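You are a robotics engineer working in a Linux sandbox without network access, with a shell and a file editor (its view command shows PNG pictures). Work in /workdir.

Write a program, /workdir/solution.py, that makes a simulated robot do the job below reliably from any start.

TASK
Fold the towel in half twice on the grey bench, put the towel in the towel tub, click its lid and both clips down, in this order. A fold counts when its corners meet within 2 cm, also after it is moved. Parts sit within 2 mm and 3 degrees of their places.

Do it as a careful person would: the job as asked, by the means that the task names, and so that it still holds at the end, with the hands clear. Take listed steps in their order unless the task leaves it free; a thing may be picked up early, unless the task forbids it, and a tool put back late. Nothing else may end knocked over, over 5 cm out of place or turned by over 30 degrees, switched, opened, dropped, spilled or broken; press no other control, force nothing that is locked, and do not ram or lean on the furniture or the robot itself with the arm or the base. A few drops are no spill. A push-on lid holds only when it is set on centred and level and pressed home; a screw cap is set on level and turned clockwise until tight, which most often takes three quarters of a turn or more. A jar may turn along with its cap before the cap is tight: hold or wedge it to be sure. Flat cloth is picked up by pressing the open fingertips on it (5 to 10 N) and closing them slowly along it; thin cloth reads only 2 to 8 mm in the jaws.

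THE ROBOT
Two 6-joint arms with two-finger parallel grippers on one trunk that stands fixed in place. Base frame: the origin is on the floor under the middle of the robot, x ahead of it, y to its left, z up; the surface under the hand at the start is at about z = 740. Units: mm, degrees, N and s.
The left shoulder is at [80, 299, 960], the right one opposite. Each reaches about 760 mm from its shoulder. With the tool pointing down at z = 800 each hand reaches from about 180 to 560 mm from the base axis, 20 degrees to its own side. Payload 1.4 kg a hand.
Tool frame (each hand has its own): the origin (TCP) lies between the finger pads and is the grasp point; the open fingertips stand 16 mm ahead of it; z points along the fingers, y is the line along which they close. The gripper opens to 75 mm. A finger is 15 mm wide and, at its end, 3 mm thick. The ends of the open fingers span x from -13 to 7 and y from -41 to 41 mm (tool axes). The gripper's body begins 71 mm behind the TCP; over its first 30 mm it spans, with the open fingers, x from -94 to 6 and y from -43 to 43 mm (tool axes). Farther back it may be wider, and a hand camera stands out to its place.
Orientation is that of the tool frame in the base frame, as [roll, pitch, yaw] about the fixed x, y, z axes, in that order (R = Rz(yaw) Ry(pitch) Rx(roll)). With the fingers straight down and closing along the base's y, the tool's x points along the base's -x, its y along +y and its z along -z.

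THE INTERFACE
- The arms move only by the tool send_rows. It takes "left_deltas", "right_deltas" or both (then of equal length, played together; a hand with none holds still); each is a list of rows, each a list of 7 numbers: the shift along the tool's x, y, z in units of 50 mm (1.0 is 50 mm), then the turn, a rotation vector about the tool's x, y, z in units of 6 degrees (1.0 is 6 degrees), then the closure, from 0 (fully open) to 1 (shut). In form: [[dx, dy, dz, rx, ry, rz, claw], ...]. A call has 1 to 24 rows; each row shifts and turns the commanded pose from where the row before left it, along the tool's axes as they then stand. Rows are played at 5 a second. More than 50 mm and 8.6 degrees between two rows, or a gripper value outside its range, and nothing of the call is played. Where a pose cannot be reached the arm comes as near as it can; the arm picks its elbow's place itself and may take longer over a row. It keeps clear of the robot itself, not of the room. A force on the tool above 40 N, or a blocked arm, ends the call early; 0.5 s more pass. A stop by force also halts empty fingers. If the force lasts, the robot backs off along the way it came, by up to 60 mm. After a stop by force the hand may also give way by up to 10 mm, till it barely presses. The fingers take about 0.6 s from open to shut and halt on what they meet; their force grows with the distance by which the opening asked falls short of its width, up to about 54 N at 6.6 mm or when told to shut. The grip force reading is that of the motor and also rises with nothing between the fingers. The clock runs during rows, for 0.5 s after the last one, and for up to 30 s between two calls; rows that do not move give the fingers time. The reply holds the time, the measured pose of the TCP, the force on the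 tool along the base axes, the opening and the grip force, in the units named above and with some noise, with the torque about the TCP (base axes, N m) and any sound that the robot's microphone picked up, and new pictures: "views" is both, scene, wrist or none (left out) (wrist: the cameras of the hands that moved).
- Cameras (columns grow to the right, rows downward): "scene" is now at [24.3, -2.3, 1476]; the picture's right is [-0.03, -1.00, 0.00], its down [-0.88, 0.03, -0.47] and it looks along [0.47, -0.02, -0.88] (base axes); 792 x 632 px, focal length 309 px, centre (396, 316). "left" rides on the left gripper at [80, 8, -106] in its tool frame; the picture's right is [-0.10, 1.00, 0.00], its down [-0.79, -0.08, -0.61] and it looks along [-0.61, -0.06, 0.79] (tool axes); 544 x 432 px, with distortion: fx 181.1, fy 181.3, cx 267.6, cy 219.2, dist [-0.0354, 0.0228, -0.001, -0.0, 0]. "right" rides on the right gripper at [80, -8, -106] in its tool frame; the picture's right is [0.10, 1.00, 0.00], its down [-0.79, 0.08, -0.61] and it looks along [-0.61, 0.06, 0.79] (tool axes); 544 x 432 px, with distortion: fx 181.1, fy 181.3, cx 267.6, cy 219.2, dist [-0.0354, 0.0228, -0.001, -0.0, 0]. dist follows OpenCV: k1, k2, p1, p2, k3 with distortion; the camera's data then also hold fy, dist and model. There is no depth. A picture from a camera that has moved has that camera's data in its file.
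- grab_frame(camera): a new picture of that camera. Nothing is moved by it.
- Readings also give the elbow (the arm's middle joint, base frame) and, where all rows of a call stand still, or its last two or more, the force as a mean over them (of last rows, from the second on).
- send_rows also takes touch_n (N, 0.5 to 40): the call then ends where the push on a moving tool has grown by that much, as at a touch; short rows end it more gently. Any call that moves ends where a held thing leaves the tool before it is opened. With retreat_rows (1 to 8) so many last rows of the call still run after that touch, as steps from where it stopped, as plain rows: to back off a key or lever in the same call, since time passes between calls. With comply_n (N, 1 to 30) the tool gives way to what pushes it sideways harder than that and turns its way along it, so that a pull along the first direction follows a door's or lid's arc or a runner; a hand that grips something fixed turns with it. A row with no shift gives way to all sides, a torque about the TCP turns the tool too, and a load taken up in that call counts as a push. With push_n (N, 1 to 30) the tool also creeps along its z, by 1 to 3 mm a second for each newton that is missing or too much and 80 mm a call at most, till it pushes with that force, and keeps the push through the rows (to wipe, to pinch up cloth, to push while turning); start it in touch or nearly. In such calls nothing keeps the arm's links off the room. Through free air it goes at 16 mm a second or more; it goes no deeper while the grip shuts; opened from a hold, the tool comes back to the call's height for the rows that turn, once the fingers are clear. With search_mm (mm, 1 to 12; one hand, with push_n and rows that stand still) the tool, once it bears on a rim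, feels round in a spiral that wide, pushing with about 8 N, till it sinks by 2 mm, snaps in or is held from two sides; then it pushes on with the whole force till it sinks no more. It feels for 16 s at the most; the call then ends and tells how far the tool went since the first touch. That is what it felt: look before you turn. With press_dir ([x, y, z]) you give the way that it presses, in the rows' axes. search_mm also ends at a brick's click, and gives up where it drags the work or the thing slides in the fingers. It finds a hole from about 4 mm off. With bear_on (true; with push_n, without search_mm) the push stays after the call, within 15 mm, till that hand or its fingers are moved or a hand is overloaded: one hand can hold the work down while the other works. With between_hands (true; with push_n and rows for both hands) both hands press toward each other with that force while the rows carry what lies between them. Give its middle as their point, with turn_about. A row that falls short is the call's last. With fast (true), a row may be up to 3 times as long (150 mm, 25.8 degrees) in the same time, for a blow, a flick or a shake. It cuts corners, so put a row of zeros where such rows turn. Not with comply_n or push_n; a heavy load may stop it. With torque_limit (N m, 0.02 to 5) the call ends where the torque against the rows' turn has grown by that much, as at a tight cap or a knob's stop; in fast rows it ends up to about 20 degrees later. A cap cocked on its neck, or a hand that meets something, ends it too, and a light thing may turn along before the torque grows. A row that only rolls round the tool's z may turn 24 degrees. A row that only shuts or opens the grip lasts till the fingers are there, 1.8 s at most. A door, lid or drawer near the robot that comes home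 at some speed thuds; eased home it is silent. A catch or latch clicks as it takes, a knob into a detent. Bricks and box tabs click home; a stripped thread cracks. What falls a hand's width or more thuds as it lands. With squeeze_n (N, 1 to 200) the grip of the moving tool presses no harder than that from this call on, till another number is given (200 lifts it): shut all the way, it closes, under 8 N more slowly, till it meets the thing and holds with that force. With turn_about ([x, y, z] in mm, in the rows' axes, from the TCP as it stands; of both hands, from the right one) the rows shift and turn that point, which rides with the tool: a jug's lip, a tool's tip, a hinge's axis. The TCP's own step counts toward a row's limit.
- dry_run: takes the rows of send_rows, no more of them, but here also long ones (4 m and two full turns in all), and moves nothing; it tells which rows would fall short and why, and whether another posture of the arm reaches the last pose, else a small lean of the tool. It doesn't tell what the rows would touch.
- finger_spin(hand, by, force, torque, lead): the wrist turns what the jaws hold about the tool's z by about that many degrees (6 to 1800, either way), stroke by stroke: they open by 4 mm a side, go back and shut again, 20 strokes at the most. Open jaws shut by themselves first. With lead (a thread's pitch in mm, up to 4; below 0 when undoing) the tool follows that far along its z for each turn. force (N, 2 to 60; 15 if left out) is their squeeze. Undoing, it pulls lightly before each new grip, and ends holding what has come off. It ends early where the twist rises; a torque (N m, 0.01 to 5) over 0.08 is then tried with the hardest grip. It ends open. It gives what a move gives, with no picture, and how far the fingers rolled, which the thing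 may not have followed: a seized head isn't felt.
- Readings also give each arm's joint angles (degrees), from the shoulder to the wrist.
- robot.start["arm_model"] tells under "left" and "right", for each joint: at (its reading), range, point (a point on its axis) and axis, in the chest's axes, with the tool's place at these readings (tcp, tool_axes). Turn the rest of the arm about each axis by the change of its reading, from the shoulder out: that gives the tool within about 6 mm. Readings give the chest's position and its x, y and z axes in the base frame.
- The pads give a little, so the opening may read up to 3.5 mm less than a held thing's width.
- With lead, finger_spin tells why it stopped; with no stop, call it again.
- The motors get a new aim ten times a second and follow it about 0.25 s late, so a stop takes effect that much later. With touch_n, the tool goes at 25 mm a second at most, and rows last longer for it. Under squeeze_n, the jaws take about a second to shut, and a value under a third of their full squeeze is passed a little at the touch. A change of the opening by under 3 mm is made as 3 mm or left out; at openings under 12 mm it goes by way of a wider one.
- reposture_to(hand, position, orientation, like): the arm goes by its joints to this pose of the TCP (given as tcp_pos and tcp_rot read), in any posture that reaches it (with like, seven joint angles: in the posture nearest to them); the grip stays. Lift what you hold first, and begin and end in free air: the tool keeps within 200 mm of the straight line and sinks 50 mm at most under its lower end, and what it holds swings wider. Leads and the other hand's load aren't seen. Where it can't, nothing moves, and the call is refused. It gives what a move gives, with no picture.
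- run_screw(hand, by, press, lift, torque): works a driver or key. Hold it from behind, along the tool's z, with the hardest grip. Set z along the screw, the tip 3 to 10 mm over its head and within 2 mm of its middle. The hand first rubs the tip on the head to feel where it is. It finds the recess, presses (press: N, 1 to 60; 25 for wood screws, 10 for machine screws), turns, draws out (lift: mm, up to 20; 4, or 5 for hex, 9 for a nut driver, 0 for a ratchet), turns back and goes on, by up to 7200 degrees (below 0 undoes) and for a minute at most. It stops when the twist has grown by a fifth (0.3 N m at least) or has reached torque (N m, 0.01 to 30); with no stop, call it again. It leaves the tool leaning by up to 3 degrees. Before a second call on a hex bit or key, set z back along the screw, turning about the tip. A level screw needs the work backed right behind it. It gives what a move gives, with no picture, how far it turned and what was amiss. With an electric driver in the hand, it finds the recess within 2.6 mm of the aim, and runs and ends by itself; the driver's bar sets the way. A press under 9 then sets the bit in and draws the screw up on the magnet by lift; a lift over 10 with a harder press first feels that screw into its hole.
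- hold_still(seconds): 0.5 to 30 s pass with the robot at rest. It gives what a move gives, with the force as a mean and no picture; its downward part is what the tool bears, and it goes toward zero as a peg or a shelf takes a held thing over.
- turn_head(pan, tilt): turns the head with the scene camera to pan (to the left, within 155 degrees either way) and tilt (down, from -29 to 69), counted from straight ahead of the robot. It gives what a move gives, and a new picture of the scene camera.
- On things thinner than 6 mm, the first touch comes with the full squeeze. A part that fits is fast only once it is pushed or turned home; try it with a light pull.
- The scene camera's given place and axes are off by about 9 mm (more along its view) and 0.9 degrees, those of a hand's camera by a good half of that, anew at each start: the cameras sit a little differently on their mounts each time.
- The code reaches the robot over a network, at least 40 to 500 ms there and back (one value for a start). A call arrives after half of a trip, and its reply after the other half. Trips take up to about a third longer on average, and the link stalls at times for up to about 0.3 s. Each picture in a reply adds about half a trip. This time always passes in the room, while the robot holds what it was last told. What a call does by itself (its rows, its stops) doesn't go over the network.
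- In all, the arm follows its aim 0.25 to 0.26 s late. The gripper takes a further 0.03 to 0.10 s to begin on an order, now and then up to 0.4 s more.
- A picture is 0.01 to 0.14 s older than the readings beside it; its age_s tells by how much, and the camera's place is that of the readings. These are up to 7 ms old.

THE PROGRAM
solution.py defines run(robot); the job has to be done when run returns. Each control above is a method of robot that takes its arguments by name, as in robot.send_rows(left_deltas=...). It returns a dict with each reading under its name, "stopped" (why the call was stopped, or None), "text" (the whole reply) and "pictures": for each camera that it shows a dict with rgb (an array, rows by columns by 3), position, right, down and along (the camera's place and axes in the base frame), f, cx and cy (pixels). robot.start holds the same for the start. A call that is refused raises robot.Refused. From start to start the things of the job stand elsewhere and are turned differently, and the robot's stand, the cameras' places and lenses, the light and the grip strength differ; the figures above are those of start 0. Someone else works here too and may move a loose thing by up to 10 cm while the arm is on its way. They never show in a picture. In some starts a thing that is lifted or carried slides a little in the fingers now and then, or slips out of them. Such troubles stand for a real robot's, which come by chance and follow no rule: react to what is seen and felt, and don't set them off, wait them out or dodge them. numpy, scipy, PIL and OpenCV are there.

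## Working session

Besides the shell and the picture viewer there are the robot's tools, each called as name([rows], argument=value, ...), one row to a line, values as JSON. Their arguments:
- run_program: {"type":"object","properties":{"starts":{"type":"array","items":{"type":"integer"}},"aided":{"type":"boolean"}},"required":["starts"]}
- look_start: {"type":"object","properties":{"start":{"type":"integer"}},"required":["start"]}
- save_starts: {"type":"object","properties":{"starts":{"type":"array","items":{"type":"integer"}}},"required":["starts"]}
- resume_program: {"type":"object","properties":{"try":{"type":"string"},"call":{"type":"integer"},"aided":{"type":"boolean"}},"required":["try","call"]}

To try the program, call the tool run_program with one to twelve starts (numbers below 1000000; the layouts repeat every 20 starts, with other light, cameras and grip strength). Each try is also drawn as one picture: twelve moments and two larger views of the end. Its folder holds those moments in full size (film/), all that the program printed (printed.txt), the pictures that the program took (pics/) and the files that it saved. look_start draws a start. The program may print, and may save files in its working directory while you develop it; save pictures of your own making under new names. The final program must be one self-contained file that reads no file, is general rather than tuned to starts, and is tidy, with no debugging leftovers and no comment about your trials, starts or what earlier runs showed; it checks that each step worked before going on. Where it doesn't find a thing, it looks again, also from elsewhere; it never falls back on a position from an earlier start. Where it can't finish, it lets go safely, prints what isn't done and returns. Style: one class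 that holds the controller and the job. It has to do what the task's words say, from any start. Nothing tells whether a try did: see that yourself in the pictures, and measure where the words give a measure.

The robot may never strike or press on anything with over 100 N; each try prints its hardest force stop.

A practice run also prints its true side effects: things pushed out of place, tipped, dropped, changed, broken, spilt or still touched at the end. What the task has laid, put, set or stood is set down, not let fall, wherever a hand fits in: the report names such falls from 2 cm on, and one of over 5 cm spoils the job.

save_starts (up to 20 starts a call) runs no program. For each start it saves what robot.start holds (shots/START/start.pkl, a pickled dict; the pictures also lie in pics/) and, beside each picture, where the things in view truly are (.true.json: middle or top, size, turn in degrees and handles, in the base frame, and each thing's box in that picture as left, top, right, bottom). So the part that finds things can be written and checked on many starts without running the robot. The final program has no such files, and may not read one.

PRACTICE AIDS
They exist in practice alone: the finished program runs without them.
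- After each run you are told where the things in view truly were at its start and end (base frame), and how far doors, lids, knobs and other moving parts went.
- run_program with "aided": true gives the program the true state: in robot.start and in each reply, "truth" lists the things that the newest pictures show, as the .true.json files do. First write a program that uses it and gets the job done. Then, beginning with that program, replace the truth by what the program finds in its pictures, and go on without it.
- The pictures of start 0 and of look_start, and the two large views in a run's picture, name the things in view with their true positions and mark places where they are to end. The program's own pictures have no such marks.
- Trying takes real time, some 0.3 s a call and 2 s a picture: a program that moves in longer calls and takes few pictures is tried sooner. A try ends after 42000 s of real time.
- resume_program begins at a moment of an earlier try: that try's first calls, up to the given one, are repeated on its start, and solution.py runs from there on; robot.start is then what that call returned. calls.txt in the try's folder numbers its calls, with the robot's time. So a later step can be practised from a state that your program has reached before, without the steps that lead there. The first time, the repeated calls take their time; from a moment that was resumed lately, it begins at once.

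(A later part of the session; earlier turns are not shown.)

```bash
cd /workdir/dev; cat core.py
```

```text
"""Fold the towel twice, put it in its tub, and close the tub's lid and both clips."""
import re

import cv2
import numpy as np
from scipy import ndimage
from scipy.linalg import block_diag
from scipy.spatial.transform import Rotation

HANDS = ("left", "right")
SIDE = {"left": 1, "right": -1}
X, Y, Z = np.eye(3)
DOWN = np.diag([-1.0, 1.0, -1.0])
NO_FORCE = np.zeros(3)

# The robot. Lengths are in mm, angles in degrees, forces in N.
JOINTS = [0, 1, 3, 4, 5, 6]
STIFFNESS = np.array([80, 80, 80, 10, 10, 10]) * 1000 * np.pi / 180
LEAST_BEND = (-180, -180, 22, -180, 10, -180)
TIP = 16.0
FULL_OPENING = 75.0
EMPTY = 0.8
NEAREST = 295.0
CAMERA_MOUNT = {"left": (79.53, 7.81, -105.61), "right": (79.56, -7.79, -106.62)}
# Edges of the left gripper that its camera sees: the jaw they ride on, and their ends (tool frame, open).
GRIPPER_EDGES = np.array([
    (-1, 6.4, -44.4, -10.8, 6.4, -62.2, -54.0), (-1, -8.0, -37.4, 12.0, -53.7, -39.9, -39.5),
    (-1, 6.2, -40.4, 12.9, 6.2, -43.7, -5.5), (-1, -1.9, -62.2, -62.0, -36.4, -62.4, -61.8),
    (1, 6.2, 43.0, -7.1, 6.0, 59.1, -45.8), (1, -4.9, 37.3, 15.6, -45.5, 39.3, -30.1),
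    (1, 6.1, 40.8, 11.7, 6.1, 44.4, -8.8), (1, 4.7, 61.7, -50.8, 4.2, 62.2, -64.6),
    (1, 6.9, 24.9, -64.0, 6.8, 6.5, -64.0), (0, -0.7, -17.9, -70.4, -0.9, 0.0, -70.4),
    (0, -22.7, -36.9, -85.7, -44.8, -36.9, -85.7), (0, -28.5, 36.8, -85.8, -70.0, 37.0, -85.6)])

# The things of the job.
BENCH = 740.0
BENCH_THICKNESS = 29.0
TOWEL = (295.0, 358.0)
LID_SIZE = (234.0, 218.0, 16.0)
LID_PROFILE = ((0, 2), (0, 10), (1, 12), (3, 13))
HANDLE_GRIP = 21.0
CLIP_PIVOT = (119.0, 10.0)
CLIP_END = (154.0, 35.0)
SEAT = 49.0
TUB_RIM = (223.0, 207.0, 11.5)
TUB_WALL = 3.0
TUB_HEIGHT = 58.0

# How the towel is handled.
TOWEL_REACH = 410.0
PINCH_INSET = 39.0
PINCH_OPENING = 40.0
PINCH_FORCE = 8.0
HEM_DEPTH = 38.0
LONGEST_FLAP = 37.0
BOTH_LAYERS = 3.0
FOLD_ROLL = 30.0
SLIDE_FORCE = 4.0
PACKET_LENGTH = 175.0
OVERHANG = 17.0
FOUR_LAYERS = (3.85, 7.5)
PACKET_GRIP = 60.0
PACKET_SQUEEZE = 8

# What is estimated from the pictures, with how far each figure may be off before any is seen.
ARM_DOUBT = (1.0, 1.5, 2.0, 2.0, 1.5, 2.5, 0.5, 0.5, 0.5, 0.5)
DOUBTS = {"scene": (10, 10, 14, 1, 1, 1), "left": ARM_DOUBT, "right": ARM_DOUBT,
          "lid": (40, 40, 0.1, 0.05, 0.05, 8), "tub": (40, 40, 8)}
JOINT_PLAY = 0.2


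def unit(v):
    v = np.asarray(v, float)
    return v / (np.linalg.norm(v, axis=-1, keepdims=True) + 1e-12)


def turned(vector):
    """The rotation matrix of a rotation vector in degrees."""
    return cv2.Rodrigues(np.radians(np.asarray(vector, float)))[0]


def turn_of(matrix):
    """The rotation vector, in degrees, of a rotation matrix."""
    return np.degrees(Rotation.from_matrix(matrix).as_rotvec())


def heading(v):
    return np.degrees(np.arctan2(v[1], v[0]))


def toward(angle):
    return np.array([np.cos(np.radians(angle)), np.sin(np.radians(angle)), 0.0])


def wrapped(angle, period):
    return (angle + period / 2) % period - period / 2


def facing(yaw=0.0, tilt=0.0, roll=0.0):
    """Fingers down, swung forward by tilt and to the left by roll, with the whole hand turned by yaw."""
    return turned(Z * yaw) @ turned(X * roll) @ turned(Y * -tilt) @ DOWN


def over(point, height):
    return np.array([point[0], point[1], BENCH + height])


def rounded_rectangle(length, width, radius, per_side=24):
    """Points round a rounded rectangle, and their outward normals."""
    points, normals = [], []
    for k in range(4):
        a, b = (length, width) if k % 2 == 0 else (width, length)
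        quarter = turned(Z * 90 * k)
        for t in np.linspace(-1, 1, per_side):
            points.append(quarter @ [a / 2, t * (b / 2 - radius), 0])
            normals.append(quarter @ X)
        for angle in (18, 36, 54, 72):
            points.append(quarter @ ([a / 2 - radius, b / 2 - radius, 0] + radius * toward(angle)))
            normals.append(quarter @ toward(angle))
    return np.array(points), np.array(normals)


def project(cam, points):
    local = (np.asarray(points, float) - cam["p"]) @ cam["R"]
    depth = np.maximum(local[..., 2], 1.0)
    x, y = local[..., 0] / depth, local[..., 1] / depth
    k1, k2, p1, p2, _ = cam["D"]
    r = x * x + y * y
    gain = 1 + k1 * r + k2 * r * r
    u = x * gain + 2 * p1 * x * y + p2 * (r + 2 * x * x)
    v = y * gain + p1 * (r + 2 * y * y) + 2 * p2 * x * y
    return np.stack([u, v], -1) * np.diag(cam["K"])[:2] + cam["K"][:2, 2]


def on_plane(cam, pixels, z):
    """Where the rays through these pixels meet the level plane at z."""
    flat = cv2.undistortPointsIter(np.asarray(pixels, float).reshape(-1, 1, 2), cam["K"], cam["D"],
                                   None, None, (3, 30, 1e-6)).reshape(-1, 2)
    rays = np.c_[flat, np.ones(len(flat))] @ cam["R"].T
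    return cam["p"] + rays * ((z - cam["p"][2]) / np.minimum(rays[:, 2], -0.01))[:, None]


def sample(image, pixels):
    if image.ndim == 3:
        return np.stack([sample(image[..., k], pixels) for k in range(3)], -1)
    return ndimage.map_coordinates(image, [pixels[..., 1], pixels[..., 0]], order=1, mode="nearest")


def in_picture(cam, pixels, margin=4):
    size = np.array(cam["image"].shape[1::-1])
    return ((pixels > margin) & (pixels < size - 1 - margin)).all(-1)


def white_balanced(rgb):
    """The picture with its grey parts made neutral and brought to a brightness of about 128."""
    image = rgb.astype(np.float32)
    some = image[::3, ::3].reshape(-1, 3)
    level = some.mean(1)
    grey = some[(level > 60) & (some.max(1) < 250) & (np.ptp(some, axis=1) < 0.25 * level)]
    if len(grey) < 100:
        return image
    cast = np.median(grey / grey.mean(1, keepdims=True), 0)
    return image / cast * np.float32(128 / np.median(grey))


def tint(colours, name):
    """How much of the named colour each pixel has; over 1 where it plainly has it."""
    r, g, b = np.moveaxis(colours + 4, -1, 0)
    if name == "green":
        return np.minimum((g / r - 1) / 0.2, (g / b - 1) / 0.1)
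    if name == "blue":
        return np.minimum(np.minimum((b / r - 1) / 0.4, (b / g - 1) / 0.2), (b - r) / 18)
    return np.minimum(np.minimum((g / b - 1) / 0.4, (g / r - 0.6) / 0.08), r / g)


def patches(view, colour):
    """The pixels round each sizeable patch of this colour, anticlockwise, the largest patch first."""
    mask = (tint(cv2.GaussianBlur(view["image"], (0, 0), 0.8), colour) > 1).astype(np.uint8)
    mask = cv2.morphologyEx(mask, cv2.MORPH_OPEN, np.ones((3, 3), np.uint8))
    found = sorted(cv2.findContours(mask, cv2.RETR_EXTERNAL, cv2.CHAIN_APPROX_NONE)[0], key=cv2.contourArea)[::-1]
    return [patch[:, 0] for patch in found if cv2.contourArea(patch) > max(150, cv2.contourArea(found[0]) / 12)]


def area(outline):
    return cv2.contourArea(np.float32(outline[:, :2]))


def extent(outline, origin, yaw, lane):
    """How far an outline reaches from the origin, backward and forward along yaw, within a lane this wide."""
    local = (outline - origin) @ turned(Z * yaw)
    inside = local[np.abs(local[:, 1]) < lane / 2, 0]
    return (inside.min(), inside.max()) if len(inside) else (np.nan, np.nan)


def corners_of(outline, yaw):
    """The near right, far right, far left and near left corner of an outline, looking along yaw."""
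    return outline[(outline @ np.transpose([toward(yaw + a) for a in (-135, -45, 45, 135)])).argmax(0)]


def peak(strength, offsets, border):
    """The offset of each row's highest value, between samples, and that value (0 where it is no peak)."""
    j = strength[:, border:-border].argmax(1) + border
    before, top, after = (strength[np.arange(len(j)), j + k] for k in (-1, 0, 1))
    shift = np.clip(0.5 * (before - after) / (before - 2 * top + after - 1e-9), -1, 1)
    return offsets[j] + shift * (offsets[1] - offsets[0]), top * (top >= np.maximum(before, after))


def across(cam, points, tangents):
    """The pixels of points on an outline that runs anticlockwise, and its outward normals in the picture."""
    pixels = project(cam, points)
    along = unit(project(cam, points + tangents) - pixels)
    return pixels, along[:, ::-1] * [-1, 1]


def colour_edges(cam, pixels, normals, reach, colour):
    """Where, along each normal, the colour gives way to the grey of bench, wall or tub."""
    offsets = np.arange(-reach - 3, reach + 3.1, 0.5)
    strips = sample(cam["image"], pixels[:, None] + normals[:, None] * offsets[:, None])
    chroma = strips @ {"blue": (-1, 0, 1), "green": (-0.6, 1, -0.4), "yellow": (0.5, 0.5, -1)}[colour]
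    offset, strength = peak(-ndimage.gaussian_filter1d(chroma, 1.6, axis=1, order=1), offsets, 6)
    found = pixels + normals * offset[:, None]
    inner, outer = sample(cam["image"], found - 3 * normals), sample(cam["image"], found + 3.5 * normals)
    grey = (np.ptp(outer, axis=1) < 0.2 * outer.mean(1)) & (outer.mean(1) > 60)
    return found, (strength > 0) & (tint(inner, colour) > 1) & grey & in_picture(cam, found)


def bright_lines(cam, pixels, normals, reach, widths):
    """Where, along each normal, a pale line of about this width in pixels stands out."""
    offsets = np.arange(-reach - 1, reach + 1.1, 0.5)
    grey = cv2.GaussianBlur(cam["image"].min(2), (0, 0), 0.6)
    side = (widths / 2 + 1.5)[:, None]
    before, middle, after = (sample(grey, pixels[:, None] + normals[:, None] * (offsets + k * side)[..., None])
                             for k in (-1, 0, 1))
    offset, strength = peak(ndimage.gaussian_filter1d(middle - np.maximum(before, after), 1, axis=1), offsets, 2)
    found = pixels + normals * offset[:, None]
    return found, (strength > 4) & (sample(grey, found) > 90) & in_picture(cam, found)


def robust_step(misses, x, active, prior, information, tolerance):
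    """One linearised, outlier-proof least-squares step; gives the new x, its information, and the misses."""
    r = misses(x)
    slopes = np.zeros((len(r), len(x)))
    for k in active:
        slopes[:, k] = (misses(x + 1e-3 * (np.arange(len(x)) == k)) - r) / 1e-3
    step = np.zeros(len(x))
    for width in tolerance * np.array([8, 4, 2, 1.5, 1, 1, 1]):
        weighted = slopes.T / (1 + ((r + slopes @ step) / width) ** 2) ** 2
        total = weighted @ slopes + information
        step = -np.linalg.solve(total, weighted @ r + information @ (x - prior))
    return x + step, total, r + slopes @ step


class TowelPacker:
    """The controller and the job. Poses are those of the fingertips, where they truly are."""

    def __init__(self, robot):
        self.robot = robot
        self.reply = robot.start
        chest = np.array(robot.start["chest position"], float)
        self.arms = {}
        for hand in HANDS:
            model = robot.start["arm_model"][hand]
            axes = turned(turn_of(np.array(model["tool_axes"]).T))
            self.arms[hand] = dict(
                at=np.array(model["at"])[JOINTS], range=np.array(model["range"])[JOINTS],
                points=np.array(model["point"])[JOINTS] + chest, axes=unit(model["axis"])[JOINTS],
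                tip=model["tcp"] + chest + TIP * axes[:, 2], R=axes)
        ends = np.cumsum([len(d) for d in DOUBTS.values()])
        self.slots = {name: np.arange(end - len(DOUBTS[name]), end) for name, end in zip(DOUBTS, ends)}
        self.state = np.zeros(ends[-1])
        self.covariance = np.diag(np.concatenate(list(DOUBTS.values())) ** 2.0)
        self.mounts, self.sent, self.aim = {}, {}, {}
        self.heard = ""
        self.tracing = self.bench = self.homes = self.grip = self.held = None
        self.sides, self.strip = {}, {}
        self.packet = self.drape = self.drape_tilt = None
        for hand in HANDS:
            self.take_over(hand, robot.start[hand + "_opening"])

    # ---- Kinematics ----

    def forward(self, hand, q):
        """The fingertips' pose at these joint angles, with each joint's point and axis."""
        arm = self.arms[hand]
        R, shift, points, axes = np.eye(3), np.zeros(3), [], []
        for point, axis, angle in zip(arm["points"], arm["axes"], q - arm["at"]):
            points.append(R @ point + shift)
            axes.append(R @ axis)
            R = R @ turned(axis * angle)
            shift = points[-1] - R @ point
        return R @ arm["tip"] + shift, R @ arm["R"], np.array(points), np.array(axes)

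    def inverse(self, hand, p, R, q):
        """The joint angles near q that give this pose, and by how much they miss it; the hand's lean gives way first."""
        low, high = np.maximum(self.arms[hand]["range"][:, 0] + 3, LEAST_BEND), self.arms[hand]["range"][:, 1] - 3
        for _ in range(40):
            now, axes_now, points, axes = self.forward(hand, q)
            miss = np.r_[p - now, 70 * np.radians(turn_of(R @ axes_now.T))]
            slopes = np.vstack([np.cross(axes, now - points).T, 70 * axes.T])
            for _ in range(2):
                step = np.degrees(np.linalg.solve(slopes.T @ slopes + 9 * np.eye(6), slopes.T @ miss))
                slopes[:, ((q <= low) & (step < 0)) | ((q >= high) & (step > 0))] = 0
            if np.abs(step).max() < 0.005:
                break
            q = np.clip(q + step * min(1, 20 / np.abs(step).max()), low, high)
        return q, np.linalg.norm(miss)

    def read_pose(self, hand):
        R = Rotation.from_euler("xyz", self.reply[hand + "_tcp_rot"], degrees=True).as_matrix()
        return self.reply[hand + "_tcp_pos"] + TIP * R[:, 2], R

    def joints(self, hand):
        return self.inverse(hand, *self.read_pose(hand), np.array(self.reply[hand + "_joint angles"])[JOINTS])[0]

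    def joint_errors(self, hand, q, state):
        """True joint angles less the read ones: an offset each, and a sag under the arm's weight."""
        tip, R, points, axes = self.forward(hand, q)
        levers = -np.cross(axes, tip - R @ [40, 0, 120] - points)[1:5, 2] / [300, 300, 100, 100]
        figures = state[self.slots[hand]]
        return figures[:6] + np.r_[0, figures[6:] * levers, 0]

    def pose(self, hand):
        q = self.joints(hand)
        return self.forward(hand, q + self.joint_errors(hand, q, self.state))[:2]

    # ---- Motion ----

    def take_over(self, hand, opening):
        """Go on from where the hand is, as the robot does at the start and after a stop."""
        self.sent[hand] = self.read_pose(hand)
        p, R = self.pose(hand)
        self.aim[hand] = dict(p=p, R=R, opening=opening, force=NO_FORCE)

    def order(self, hand, aim, q):
        """The pose to ask for so that the soft arm stands at the aim and pushes with the aim's force."""
        q, _ = self.inverse(hand, aim["p"], aim["R"], q)
        tip, _, points, axes = self.forward(hand, q)
        wound = np.cross(axes, tip - points) @ aim["force"] / STIFFNESS
        return self.forward(hand, q - self.joint_errors(hand, q, self.state) + wound)[:2], q

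    def move(self, step=30.0, turn=7.0, hold=0, squeeze=None, **paths):
        """Lead the named hands through their waypoints; what a waypoint leaves out stays.

        Gives False where a hand loses what it holds on the way, or presses too hard."""
        paths = {hand: path if isinstance(path, list) else [path] for hand, path in paths.items()}
        aims = [{hand: self.aim[hand] for hand in paths}]
        for k in range(max(map(len, paths.values()))):
            old = aims[-1]
            new = {hand: {**old[hand], **path[min(k, len(path) - 1)]} for hand, path in paths.items()}
            turns = {hand: turn_of(new[hand]["R"] @ old[hand]["R"].T) for hand in paths}
            count = int(np.ceil(max(max(np.linalg.norm(new[h]["p"] - old[h]["p"]) / step,
                                        np.linalg.norm(new[h]["force"] - old[h]["force"]) / 2.0,
                                        np.linalg.norm(turns[h]) / turn, 1) for h in paths) - 1e-6))
            for t in np.arange(1, count + 1) / count:
                aims.append({h: {key: turned(turns[h] * t) @ value if key == "R" else value + (new[h][key] - value) * t
                                 for key, value in old[h].items()} for h in paths})
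        aims = aims[1:] + aims[-1:] * hold
        while aims:
            played = self.play(aims[:24], dict(squeeze_n=squeeze) if squeeze else {})
            if "left the tool" in self.reply["text"]:
                if min(map(self.opening, paths)) < EMPTY:
                    return False
            elif self.reply["stopped"]:
                if any(aim["force"].any() for aim in aims[played - 1].values()):
                    return False
                raise RuntimeError(f"the arm was stopped: {self.reply['stopped']}")
            aims = aims[played:] or aims[-1:] * bool(self.reply["stopped"])
        return True

    def play(self, aims, options):
        """Send one call's worth of aims. Gives how many of them were played."""
        rows = {}
        for hand in aims[0]:
            q, rows[hand + "_deltas"] = self.joints(hand), []
            p, R = self.sent[hand]
            for aim in aims:
                (to_p, to_R), q = self.order(hand, aim[hand], q)
                shift, turn = R.T @ (to_p - TIP * to_R[:, 2] - p) + TIP * Z, turn_of(R.T @ to_R)
                part = 1 / max(1, np.linalg.norm(shift) / 49.5, np.linalg.norm(turn) / 8.5)
                claw = np.clip(1 - aim[hand]["opening"] / FULL_OPENING, 0, 1)
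                rows[hand + "_deltas"].append(np.r_[shift * part / 50, turn * part / 6, claw].tolist())
                tcp, R = p + R @ (shift * part - TIP * Z), R @ turned(turn * part)
                p = tcp + TIP * R[:, 2]
            self.sent[hand], self.aim[hand] = (p, R), aims[-1][hand]
        self.reply = self.robot.send_rows(**rows, **options)
        self.heard += " ".join(re.findall(r"heard.*", self.reply["text"]))
        cut = re.search(r"(?:stopped in|out of reach.*?) row (\d+)", self.reply["text"])
        if self.reply["stopped"]:
            self.sent = {hand: self.read_pose(hand) for hand in HANDS}
        if cut or self.reply["stopped"]:
            for hand in aims[0]:
                self.take_over(hand, self.aim[hand]["opening"])
        return max(1, int(cut[1])) if cut else len(aims)

    def opening(self, hand):
        return self.reply[hand + "_opening"]

    def reaches(self, hand, p, R):
        q, miss = self.inverse(hand, p, R, np.array([0, 30, 80, 60, 90, 0.0]))
        return miss < 0.5 and q[2] > 34 and abs(q[3]) < 78 and 15 < q[4] < 165 and abs(q[5]) < 110

    def attitude(self, hand, points, yaw, tilt=0, roll=0):
        """The hand's axes, tilted as little more than asked as it takes to reach all these points."""
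        for more in range(0, 60, 3):
            R = facing(yaw, tilt + more, roll)
            if all(self.reaches(hand, p, R) for p in points):
                return R
        raise RuntimeError(f"the {hand} hand cannot reach {np.round(points[0])}")

    def waypoint(self, hand, p, yaw, tilt=0, roll=0):
        return dict(p=p, R=self.attitude(hand, [p], yaw, tilt, roll), force=NO_FORCE)

    def travel(self, **goals):
        """Go to these waypoints over everything that stands on the bench, and come to rest."""
        paths = {}
        for hand, goal in goals.items():
            start = self.aim[hand]["p"]
            level = max(start[2], goal["p"][2], BENCH + min(130, np.linalg.norm(goal["p"] - start)))
            paths[hand] = [dict(p=np.r_[start[:2], min(level, BENCH + 130)] if start[2] < BENCH + 130 else start),
                           {**goal, "p": np.r_[goal["p"][:2], min(level, goal["p"][2] + 70)]}, goal]
        self.move(45, 8, hold=2, **paths)

    def park(self, *hands):
        self.travel(**{hand: dict(p=np.array([260, 560 * SIDE[hand], 980.0]), R=facing(50 * SIDE[hand])) for hand in hands})

    def release(self, *hands, opening=FULL_OPENING, lift=80):
        """Stop pressing, open the jaws, and rise."""
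        self.move(25, hold=1, **{hand: [dict(force=NO_FORCE), dict(opening=opening), {}, dict(p=self.aim[hand]["p"] + Z * lift)]
                                 for hand in hands})

    # ---- Cameras ----

    def view(self, name, picture=None):
        """A picture of the named camera, a new one unless it is given, with what is needed to place it."""
        picture = picture or self.robot.grab_frame(camera=name)["pictures"][name]
        K = np.array([[picture["f"], 0, picture["cx"]], [0, picture.get("fy", picture["f"]), picture["cy"]], [0, 0, 1]])
        R = turned(turn_of(np.array([picture["right"], picture["down"], picture["along"]]).T))
        view = dict(name=name, K=K, D=np.array(picture.get("dist", [0] * 5), float), R=R,
                    p=np.array(picture["position"], float), image=white_balanced(picture["rgb"]))
        if name in HANDS:
            view.update(q=self.joints(name), play=np.zeros(6))
            if name not in self.mounts:
                self.find_mount(view)
        return view

    def camera(self, view, state=None):
        """The view, placed where its camera truly was."""
        state = np.r_[self.state, view.get("play", np.zeros(6))] if state is None else state
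        name = view["name"]
        if name == "scene":
            error = state[self.slots[name]]
            return {**view, "p": view["p"] + view["R"] @ error[:3], "R": view["R"] @ turned(error[3:])}
        p, R = self.forward(name, view["q"] + self.joint_errors(name, view["q"], state) + state[-6:])[:2]
        return {**view, "p": p + R @ self.mounts[name][0], "R": R @ self.mounts[name][1]}

    def find_mount(self, view):
        """Find how a hand's camera sits on it from the edges of the gripper in its picture."""
        hand = view["name"]
        R, p = self.read_pose(hand)[1].T @ view["R"], np.array(CAMERA_MOUNT[hand])
        jaws = GRIPPER_EDGES[:, :1] * Y * (self.reply[hand + "_opening"] - FULL_OPENING) / 2
        mirror = (1, 1, 1) if hand == "left" else (1, -1, 1)
        first, last = (GRIPPER_EDGES[:, 1:4] + jaws) * mirror, (GRIPPER_EDGES[:, 4:] + jaws) * mirror
        points, tangents = np.linspace(first, last, 7).reshape(-1, 3), np.tile(unit(last - first), (7, 1))
        image = np.sqrt(view["image"] * 255)

        def placed(x):
            return {**view, "p": p + x[:3], "R": turned(x[3:]) @ R}

        normals = across(placed(np.zeros(6)), points, tangents)[1]
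        down, right = np.gradient(cv2.GaussianBlur(image, (0, 0), 1.5), axis=(0, 1))
        shifts = np.stack(np.meshgrid(*[np.arange(-14.4, 14.5, 1.2)] * 3), -1).reshape(-1, 3)
        pixels = np.rint(project(placed(np.zeros(6)), points - shifts[:, None])).astype(int)
        u, v = np.moveaxis(np.clip(pixels, 0, np.array(image.shape[1::-1]) - 1), -1, 0)
        contrast = np.linalg.norm(right[v, u] * normals[:, :1] + down[v, u] * normals[:, 1:], axis=-1)
        x = np.r_[shifts[np.minimum(contrast, 15).sum(1).argmax()], 0, 0, 0]
        for reach in (4, 3, 2, 1.5):
            pixels, normals = across(placed(x), points, tangents)
            offsets = np.arange(-reach - 2, reach + 2.1, 0.5)
            strips = sample(image, pixels[:, None] + normals[:, None] * offsets[:, None])
            slope = np.linalg.norm(ndimage.gaussian_filter1d(strips, 1.6, axis=1, order=1), axis=-1)
            offset, strength = peak(slope, offsets, 4)
            x = robust_step(lambda x: (((project(placed(x), points) - pixels) * normals).sum(1) - offset)[strength > 3] * 2,
                            x, range(6), 0, np.diag(np.array([4, 4, 4, 0.35, 0.35, 0.35]) ** -2.0), reach)[0]
        self.mounts[hand] = (placed(x)["p"] - TIP * Z, placed(x)["R"])

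    def outlines(self, view, colour, height):
        """The outlines of the patches of this colour, laid on the plane so high over the bench."""
        return [on_plane(self.camera(view), patch, BENCH + height) for patch in patches(view, colour)]

    # ---- The estimate of cameras, arms and things ----

    def suppose(self, name, value, doubt=None):
        """Forget what was known of a thing, and start again from a rough place."""
        slot = self.slots[name]
        self.state[slot] = value
        self.covariance[slot, :] = self.covariance[:, slot] = 0
        self.covariance[slot, slot] = np.square(doubt or DOUBTS[name])

    def lid_pose(self, state=None):
        """The middle of the lid's underside, and its axes, of which x runs from clip to clip."""
        x, y, height, roll, pitch, yaw = (self.state if state is None else state)[self.slots["lid"]]
        return over((x, y), height), turned((roll, pitch, 0)) @ turned(Z * yaw)

    def lid_edges(self, cam, state, reach):
        ring, outward = rounded_rectangle(*LID_SIZE)
        rings = np.array([ring - outward * inset + Z * height for inset, height in LID_PROFILE])
        p, R = self.lid_pose(state)
        normals = across(cam, rings[0] @ R.T + p, np.cross(Z, outward) @ R.T)[1]
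        outermost = (project(cam, rings @ R.T + p) * normals).sum(2).argmax(0)
        local = rings[outermost, np.arange(len(ring))]

        def model(state):
            p, R = self.lid_pose(state)
            return local @ R.T + p

        return model, normals, *colour_edges(cam, project(cam, model(state)), normals, reach, "blue"), 1.0

    def tub_pose(self, state=None):
        """The middle of the tub's rim, and its axes, of which x runs from catch to catch."""
        x, y, yaw = (self.state if state is None else state)[self.slots["tub"]]
        return over((x, y), TUB_HEIGHT), turned(Z * yaw)

    def tub_edges(self, cam, state, reach):
        ring, outward = rounded_rectangle(*TUB_RIM)

        def model(state, local=ring):
            p, R = self.tub_pose(state)
            return local @ R.T + p

        pixels, normals = across(cam, model(state), np.cross(Z, outward) @ self.tub_pose(state)[1].T)
        widths = np.abs(((project(cam, model(state, ring + TUB_WALL * outward)) - pixels) * normals).sum(1))
        return model, normals, *bright_lines(cam, pixels, normals, reach, widths), 1.0

    def towel_edges(self, cam, state, reach):
        view, traced, normals = self.tracing

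        def model(state, pixels=traced):
            return on_plane(self.camera(view, state), pixels, BENCH + 1.5)

        pixels, normals = across(cam, model(state), model(state, traced + normals[:, ::-1] * [1, -1]) - model(state))
        return model, normals, *colour_edges(cam, pixels, normals, reach, "green"), 3.0

    def refine(self, view, things, reaches, enough=0.2):
        """Fit the things' outlines to a picture. Where enough of one fits, learn from it and give that share, else 0."""
        prior = np.r_[self.state, np.zeros(6)]
        information = block_diag(np.linalg.inv(self.covariance), np.eye(6) / JOINT_PLAY ** 2)
        active = np.concatenate([slot for name, slot in self.slots.items() if name in ("scene", view["name"], *things)]
                                + [len(self.state) + np.arange(6)])
        state = prior
        for reach in reaches:
            cam, parts = self.camera(view, state), []
            for name in things:
                model, normals, found, good, roughness = getattr(self, name + "_edges")(cam, state, reach)
                points = model(state)
                per_mm = np.linalg.norm([((project(cam, points + axis) - project(cam, points)) * normals).sum(1)
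                                         for axis in (X, Y, Z)], axis=0)
                parts.append((model, good, found[good], (normals / np.hypot(1.0, roughness * per_mm)[:, None])[good]))

            def misses(state):
                cam = self.camera(view, state)
                return np.concatenate([((project(cam, model(state)[good]) - found) * scaled).sum(1)
                                       for model, good, found, scaled in parts])

            state, total, rest = robust_step(misses, state, active, prior, information, max(reach / 4, 0.8))
        rests = np.split(rest, np.cumsum([part[1].sum() for part in parts]))
        share = max((np.abs(r) < 0.7).sum() / len(part[1]) for r, part in zip(rests, parts))
        if share < enough:
            return 0
        self.state, view["play"] = state[:-6], state[-6:]
        self.covariance = np.linalg.inv(total)[:-6, :-6]
        return share
```

```bash
cd /workdir/dev; sed -n 1,340p job.py
```

```text
    # ---- Finding things ----

    def find_lid(self, view, height=0.0):
        outlines = self.outlines(view, "blue", height + 10)
        if not outlines or not 0.6 < area(outlines[0]) / (LID_SIZE[0] * LID_SIZE[1]) < 1.4:
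            return False
        centre, _, yaw = cv2.minAreaRect(np.float32(outlines[0][:, :2]))
        cam, yellow = self.camera(view), tint(view["image"], "yellow").clip(0, 1)
        clips = np.array([(side * x, y, 0) for side in (-1, 1) for x in range(110, 155, 4) for y in (-20, 0, 20)])
        yaw = max((yaw, yaw + 90), key=lambda a: sample(
            yellow, project(cam, clips @ turned(Z * a).T + over(centre, height + 12))).sum())
        self.suppose("lid", (*centre, height, 0, 0, yaw))
        return self.refine(view, ("lid",), (4, 2, 2))

    def find_closed_lid(self, view):
        return self.find_lid(view, SEAT)

    def find_tub(self, view):
        """Find the clear tub by its thin pale rim."""
        cell, half = 2.5, 64
        grey = cv2.GaussianBlur(view["image"].min(2), (0, 0), 0.6)
        palest = np.clip((grey / cv2.dilate(grey + 1, np.ones((11, 11))) - 0.8) / 0.12, 0, 1) * (grey > 90)
        thin = np.clip(grey - cv2.GaussianBlur(grey, (0, 0), 1.6), 0, 8) * palest
        grid = np.stack(np.broadcast_arrays(*np.ogrid[150:1000:cell, -450:750:cell], BENCH + TUB_HEIGHT), -1)
        plan = sample(thin, project(self.camera(view), grid)).astype(np.float32)
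        best, place = 1.2, None
        for yaw in np.arange(-45, 135, 2.0):
            ring = (rounded_rectangle(*TUB_RIM)[0] @ turned(Z * yaw).T)[:, 1::-1] / cell + half
            shape = cv2.polylines(np.zeros((2 * half + 1,) * 2, np.uint8), [np.int32(ring * 16)], True, 255, 1, cv2.LINE_AA, 4)
            shape = shape.astype(np.float32) / float(shape.sum())
            _, score, _, (j, i) = cv2.minMaxLoc(cv2.filter2D(plan, -1, shape - cv2.GaussianBlur(shape, (0, 0), 3)))
            if score > best:
                best, place = score, np.r_[grid[i, j, :2], yaw]
        if place is None:
            return False
        self.suppose("tub", place)
        return self.refine(view, ("tub",), (3, 2, 1.5), 0.25)

    def find_towel(self, view):
        """Keep the towel's outline in this picture, also as a landmark for the hands' cameras."""
        found = patches(view, "green")
        if not found:
            return False
        outline = ndimage.gaussian_filter1d(found[0].astype(float), 3, axis=0, mode="wrap")
        chosen = np.linspace(1, len(outline) - 2, 90).astype(int)
        normals = unit(outline[chosen + 1] - outline[chosen - 1])[:, ::-1] * [-1, 1]
        pixels, good = colour_edges(view, outline[chosen], normals, 2, "green")
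        self.tracing = view, pixels[good], normals[good]
        return good.sum() > 10

    def look_for(self, *things):
        """Find these things with the head's camera, turning the head where one is not seen."""
        ahead = np.array(self.robot.start["head pan, tilt"], float)
        for k, turn in enumerate(((0, 0), (20, -8), (-20, -8), (0, 6), (0, -16))):
            if k:
                pan, tilt = np.clip(ahead + turn, (-150, 0), (150, 68)).tolist()
                self.reply = self.robot.turn_head(pan=pan, tilt=tilt)
            view = self.view("scene")
            things = [name for name in things if not getattr(self, "find_" + name)(view)]
            if not things:
                return
        raise RuntimeError("cannot find the " + " or the ".join(things))

    def find_bench_end(self, view, near):
        """Find the bench's right end, to the right of a point on its top, as the line where the picture turns dark."""
        cam, offsets = self.camera(view), np.arange(-10, 180.0)
        shade = np.log(cv2.GaussianBlur(view["image"].min(2), (0, 0), 0.7) + 10)
        best, bench = 0.05, None
        for yaw in np.arange(-10, 10.1, 0.25):
            grid = near + np.linspace(-140, 140, 29)[:, None, None] * toward(yaw) + offsets[:, None] * toward(yaw - 90)
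            drop = -ndimage.gaussian_filter1d(sample(shade, project(cam, grid)), 1.2, axis=1, order=1)
            (offset,), (strength,) = peak(np.sort(drop, 0)[:20].mean(0, keepdims=True), offsets, 3)
            if strength > best:
                beyond = max(0, (cam["p"] - near) @ toward(yaw - 90) - offset)
                side_face = beyond * BENCH_THICKNESS / (cam["p"][2] - BENCH)
                best, bench = strength, (near + toward(yaw - 90) * (offset - side_face), yaw)
        self.bench = bench or self.bench
        return self.bench is not None

    def spot(self, x, inset, height=0.0):
        """The point so far ahead of the robot and so far in from the bench's right end."""
        end, yaw = self.bench
        return over(end + toward(yaw) * (x - end[0]) + toward(yaw + 90) * inset, height)

    def place_of(self, points):
        """The reverse of spot."""
        end, yaw = self.bench
        return (points - end) @ turned(Z * yaw) + X * end[0]

    def near_limit(self):
        """How near to the robot the fingertips may work; the bench reaches at least as near as the lid does."""
        return max(NEAREST, self.homes["lid"][0][0] - LID_SIZE[1] / 2)

    def lid_outline(self):
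        """The places on the bench of the corners of the lid and of its open clips."""
        lid, R = self.lid_pose()
        corners = [(a * x, b * y, 0) for a in (-1, 1) for b in (-1, 1) for x, y in (CLIP_END, np.array(LID_SIZE[:2]) / 2)]
        return self.place_of(corners @ R.T + lid)

    def tub_lie(self):
        """The heading of the tub's length; and 1 where that runs across, or -1 where it runs away from the robot."""
        lengthwise = wrapped(heading(self.tub_pose()[1][:, 0]) - 45, 180) + 45
        return lengthwise, 1 if lengthwise > 45 else -1

    def see_towel(self, view, height=2.0):
        """All of the towel's outline that a picture shows; the fingertips' place where it shows none."""
        return np.concatenate(self.outlines(view, "green", height) or [[over(view["p"], height)]])

    def see_side(self, view, height=2.0):
        """The two corners of the towel on the camera's side of a hand, first the one toward the hand's y."""
        return corners_of(self.see_towel(view, height), heading(self.pose(view["name"])[1][:, 0]))[1:3]

    def towel_end(self, view, near, outward):
        """The middle of the once folded towel's end that faces the heading `outward`; it must be straight and half as wide."""
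        outline = self.see_towel(view)
        end = near + toward(outward) * extent(outline, near, outward, 100)[1]
        low, high = extent(outline, end - toward(outward) * 45, outward + 90, 40)
        end = over(end + toward(outward + 90) * (low + high) / 2, 1)
        ragged = np.ptp([extent(outline, end + toward(outward + 90) * k, outward, 10)[1] for k in range(-50, 51, 10)])
        if not (abs(high - low - TOWEL[0] / 2) < 25 and ragged < 18):
            raise RuntimeError("the halves of the towel do not lie on each other")
        return end

    def survey(self):
        """Find everything, and learn how the cameras and the arms are off from seeing it three ways."""
        first_views = [self.view(hand, self.robot.start["pictures"][hand]) for hand in HANDS]
        self.park(*HANDS)
        self.look_for("lid", "tub", "towel")
        for view in first_views:
            self.refine(view, ("lid", "towel"), (40, 25, 15, 8, 4, 2), 0.1)
        self.homes = dict(lid=self.lid_pose(), tub=self.tub_pose())

    # ---- The towel ----

    def press(self, **points):
        """Press the open fingertips on the cloth at these points."""
        self.move(15, **{hand: [dict(force=NO_FORCE), dict(p=over(self.aim[hand]["p"], 13)), dict(p=p + Z * 12),
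                                dict(p=p + Z * 5), dict(p=p), dict(force=-Z * PINCH_FORCE)] for hand, p in points.items()})

    def pinch(self, *hands):
        """Close the pressing fingertips in small steps, and from rest at the last, so that the cloth is not jerked."""
        widest = self.aim[hands[0]]["opening"]
        steps = np.linspace(widest, 0, int(widest / 3.3), endpoint=False)[1:]
        self.move(**{hand: [dict(p=self.aim[hand]["p"] + Z * 0.6 * (1 - k % 2), opening=opening)
                            for k, opening in enumerate([*steps, steps[-1], steps[-1], 0])] for hand in hands})

    def pinch_place(self, hand):
        """Where on the towel's midline this hand pinches, and the midline's heading from there."""
        middle = self.sides[hand].mean(0)
        inward = heading(np.mean(list(self.sides.values()), (0, 1)) - middle)
        return over(middle + toward(inward) * PINCH_INSET, 1), inward

    def hover(self, **rolls):
        """Bring these hands over their sides of the towel, so rolled. Gives their views."""
        goals = {}
        for hand, roll in rolls.items():
            p, inward = self.pinch_place(hand)
            goals[hand] = dict(self.waypoint(hand, p + Z * 50, inward, 0, roll), opening=PINCH_OPENING)
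        self.travel(**goals)
        return {hand: self.view(hand) for hand in rolls}

    def see_sides(self, **rolls):
        self.sides.update({hand: self.see_side(view) for hand, view in self.hover(**rolls).items()})

    def approach_towel(self):
        """Bring the hands over the open towel, set their cameras by its outline, and find the bench's end."""
        for _ in range(3):
            corners = corners_of(self.see_towel(self.tracing[0]), 0)
            self.sides = {"right": corners[:2], "left": corners[2:]}
            if area(corners) > 0.75 * TOWEL[0] * TOWEL[1]:
                views = self.hover(left=0, right=0)
                if all(self.refine(view, ("towel",), (25, 15, 8, 4, 2), 0.15) for view in views.values()):
                    self.sides = {hand: self.see_side(view) for hand, view in views.items()}
                    if self.find_bench_end(views["right"], over(self.sides["right"].mean(0), 0)):
                        return
            self.park(*HANDS)
            self.look_for("towel")
        raise RuntimeError("the towel does not lie open near the bench's end")

    def slack(self, hand):
        """How much of the towel's side lies in wrinkles."""
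        return TOWEL[0] - np.linalg.norm(np.subtract(*self.sides[hand]))

    def drag_towel(self, hand, p, shift):
        """Drag the open towel under the fingertips from p by this shift, while the other hand makes room."""
        place, inward = self.pinch_place(hand)
        above = place + Z * 70
        R = self.attitude(hand, [above, p + Z * 70, p + shift + Z * 30], inward + 90 * SIDE[hand])
        paths = {other: dict(p=self.aim[other]["p"] + (-30, 90 * SIDE[other], 60)) for other in HANDS}
        paths[hand] = [dict(p=above, R=R, opening=FULL_OPENING), dict(p=p + Z * 70)]
        self.move(40, 8, hold=1, **paths)
        self.move(12, **{hand: [dict(p=p + Z * 10), dict(p=p), dict(force=-Z * 3), dict(force=unit(shift) * 2.5 - Z * 3),
                                dict(p=p + shift), dict(force=NO_FORCE), dict(p=p + shift + Z * 30)]})
        self.move(40, **{hand: dict(p=above)})

    def draw_near(self):
        """Drag the towel by its near hem where it lies too far off."""
        near, far = np.mean([self.sides["right"], self.sides["left"][::-1]], 0)
        p = over(near + unit(far - near) * 25, 1)
        stroke = min((near[0] + far[0]) / 2 - TOWEL_REACH, p[0] - self.near_limit())
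        if stroke > 30:
            self.drag_towel("right", p - Y * 20, -X * stroke)
            self.sides = {hand: side - X * (stroke - 12) for hand, side in self.sides.items()}
            self.see_sides(left=0, right=0)

    def can_drag(self, hand, p):
        """Whether the hand reaches this point on the bench, with the arm clear of the robot's trunk."""
        swing = heading(p - self.arms[hand]["points"][0])
        return p[0] > NEAREST - 5 and abs(swing) < 58 and self.reaches(hand, p + Z * 70, facing(0, 40))

    def smooth(self, side):
        """Draw the wrinkles out of one side of the towel by dragging its far or its near hem outward."""
        (middle, inward), slack = self.pinch_place(side), self.slack(side)
        ahead, middle = toward(inward + 90 * SIDE[side]), middle + toward(inward) * 70
        for hand in sorted(HANDS, key=lambda hand: hand != side):
            for outward in (ahead, -ahead) if middle[0] < TOWEL_REACH + 20 else (-ahead, ahead):
                p, shift = middle + outward * ((TOWEL[0] - slack) / 2 - 25), outward * min(slack + 18, 50)
                if self.can_drag(hand, p + shift):
                    self.drag_towel(hand, p, shift)
                    self.sides[side] += outward * 20
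                    return
        raise RuntimeError(f"cannot reach the hems to smooth the towel's {side} side")

    def see_pinch(self, hand):
        """How far the towel's side reaches from the pressing fingertips, along and against the hand's y;
        and how deep a notch it has there."""
        (tip, R), view = self.pose(hand), self.view(hand)
        height = tip[2] - BENCH - 1
        corners = self.sides[hand] = self.see_side(view, height)
        along, outward, outline = unit(corners[0] - corners[1]), heading(R[:, 0]), self.see_towel(view, height)
        margin = np.fmin.reduce([extent(outline, tip + along * k, outward, 4)[1] for k in range(-20, 21, 2)])
        return *np.abs((corners - tip) @ along), (corners.mean(0) - tip) @ toward(outward) - margin

    def press_midline(self):
        """Press the fingertips on the towel's midline, and set them down anew where they are seen to be off it."""
        points = {hand: self.pinch_place(hand)[0] for hand in HANDS}
        for _ in range(3):
            if points:
                self.press(**points)
                seen = {hand: self.see_pinch(hand) for hand in points}
                points = {hand: over(points[hand] + self.aim[hand]["R"][:, 1] * np.clip((a - b) / 2, -20, 20), 1)
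                          for hand, (a, b, _) in seen.items() if abs(a - b) > 5 and abs(a + b - TOWEL[0]) < 35}

    def pinch_midline(self):
        """Pinch up the towel half way along its left and its right side, in pleats that run straight to the hem.

        A hand that gathers too much of one half has dragged it with the lower fingertip: it is rolled the other way."""
        rolls = dict.fromkeys(HANDS, 0.0)
        for _ in range(8):
            for _ in range(3):
                side = max(HANDS, key=self.slack)
                if self.slack(side) > 9:
                    self.smooth(side)
                    self.see_sides(**rolls)
            self.press_midline()
            self.pinch(*HANDS)
            neat = True
            for hand in HANDS:
                shortest = TOWEL[0] - self.slack(hand) - PINCH_OPENING + 2
                a, b, notch = self.see_pinch(hand)
                if self.opening(hand) < EMPTY or a + b < shortest or abs(a - b) > 11 or notch > 19:
                    rolls[hand], neat = rolls[hand] / 2 - 1.5 * np.sign(a - b), False
            if neat:
                return
            self.release(*HANDS, opening=55, lift=50)
            self.see_sides(**rolls)
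        raise RuntimeError("cannot pinch up the middle of the towel")

    def first_fold(self):
        """Lift the towel by its midline, so that its halves hang together, and lay it down as a strip."""
        self.approach_towel()
        self.draw_near()
        self.pinch_midline()
        tips = {hand: self.place_of(self.pose(hand)[0]) for hand in HANDS}
        insets = {"right": PINCH_INSET + np.clip(self.lid_outline()[:, 1].min() - TOWEL[1] - 7, -15, 3)}
        insets["left"] = insets["right"] + np.linalg.norm(tips["left"] - tips["right"])
        start = self.near_limit()

        def at(hand, x, height, inset=None):
            p = self.spot(x, insets[hand] if inset is None else inset, height)
            return self.waypoint(hand, p, self.bench[1] - 90 * SIDE[hand])

        self.move(20, hold=1, **{hand: [dict(force=NO_FORCE), at(hand, x, 90, inset), at(hand, x - 25, 150, inset),
                                        at(hand, start, 155)] for hand, (x, inset, _) in tips.items()})
        self.move(14, **{hand: [at(hand, start + x, height) for x, height in ((15, 133), (65, 108), (163, 10), (173, 8))]
                         for hand in HANDS})
        self.move(15, hold=1, **{hand: [dict(opening=30), {}, at(hand, start + 203, 14), at(hand, start + 203, 60)]
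                                 for hand in HANDS})
        for hand in HANDS:
            near = self.spot(start + 110, insets[hand])
            self.strip[hand] = self.towel_end(self.view(hand), near, self.bench[1] + 90 * SIDE[hand])

    def pinch_hem(self, yaw, depth):
        """Pinch the strip so far in from its left end. Gives where, and how far that end stands out from there."""
        ahead, left, opening = toward(yaw), toward(yaw + 90), depth + 9
        p = self.strip["left"] - left * (depth - opening / 2)
        self.travel(right=dict(self.waypoint("right", p + Z * 50, yaw), opening=opening))
        outline = self.see_towel(self.view("right"))
        p = p + left * (extent(outline, p, yaw + 90, 60)[1] - depth + opening / 2)
        p = p + ahead * (extent(outline, p - left * 10, yaw, 30)[0] + TOWEL[0] / 4)
        if np.isnan(p).any():
            raise RuntimeError("cannot see the left end of the folded towel")
        self.press(right=p)
        self.pinch("right")
        p = over(self.pose("right")[0], 0)
        return p, max(26, (corners_of(self.see_towel(self.view("right")), yaw)[3] - p) @ left)

    def second_fold(self):
        """Take both layers at the strip's left end, lay them on its right end, and brush their hem flat."""
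        yaw = heading(self.strip["left"] - self.strip["right"]) - 90
        ahead, left = toward(yaw), toward(yaw + 90)

        def arc(start, end, *angles):
            height = 0.4 * np.linalg.norm(end - start)
            return [self.waypoint("right", (start + end + (start - end) * toward(angle)[0]) / 2
                                  + Z * (11 + height * toward(angle)[1]), yaw, 0, FOLD_ROLL * angle / 180) for angle in angles]

        self.travel(left=dict(p=np.array([300, 330, 920.0]), R=facing(0, 15), opening=FULL_OPENING))
        for deeper in (0, -2, 3, 0, 6):
            p, flap = self.pinch_hem(yaw, HEM_DEPTH + deeper)
            goal = p - left * (TOWEL[1] - 2 * flap - 20)
            if self.opening("right") > BOTH_LAYERS + 0.5 and flap < LONGEST_FLAP:
                self.move(18, hold=1, right=[dict(force=NO_FORCE), *arc(p, goal, 15, 40, 65, 90, 115)])
                if self.opening("right") > BOTH_LAYERS:
                    break
                self.move(18, right=arc(p, goal, 90, 65, 40, 15, 0))
            self.move(12, right=[dict(force=NO_FORCE), dict(p=p + Z * 10, opening=36), {}, dict(p=p + left * 20 + Z * 25)])
        else:
            raise RuntimeError("cannot take up both layers of the towel")
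        corner = corners_of(self.see_towel(self.view("right"), 0), yaw)[0]
        goal = over(corner + ahead * (TOWEL[0] / 4 - 4) + left * (flap + 13), 0)
        past = goal - left * (flap + 28)
        self.move(12, right=arc(p, goal, 140, 160, 180))
        self.move(12, right=[dict(opening=36), {}, {}, dict(p=past + Z * 16), dict(p=past + Z * 70)])
        self.packet = self.place_of(goal + left * (TOWEL[1] / 4 - flap))[:2, None] + np.outer(TOWEL, (-0.25, 0.25))
        self.see_packet()

    def see_packet(self):
        """Measure from where to where the folded towel reaches, ahead and in from the bench's end."""
```

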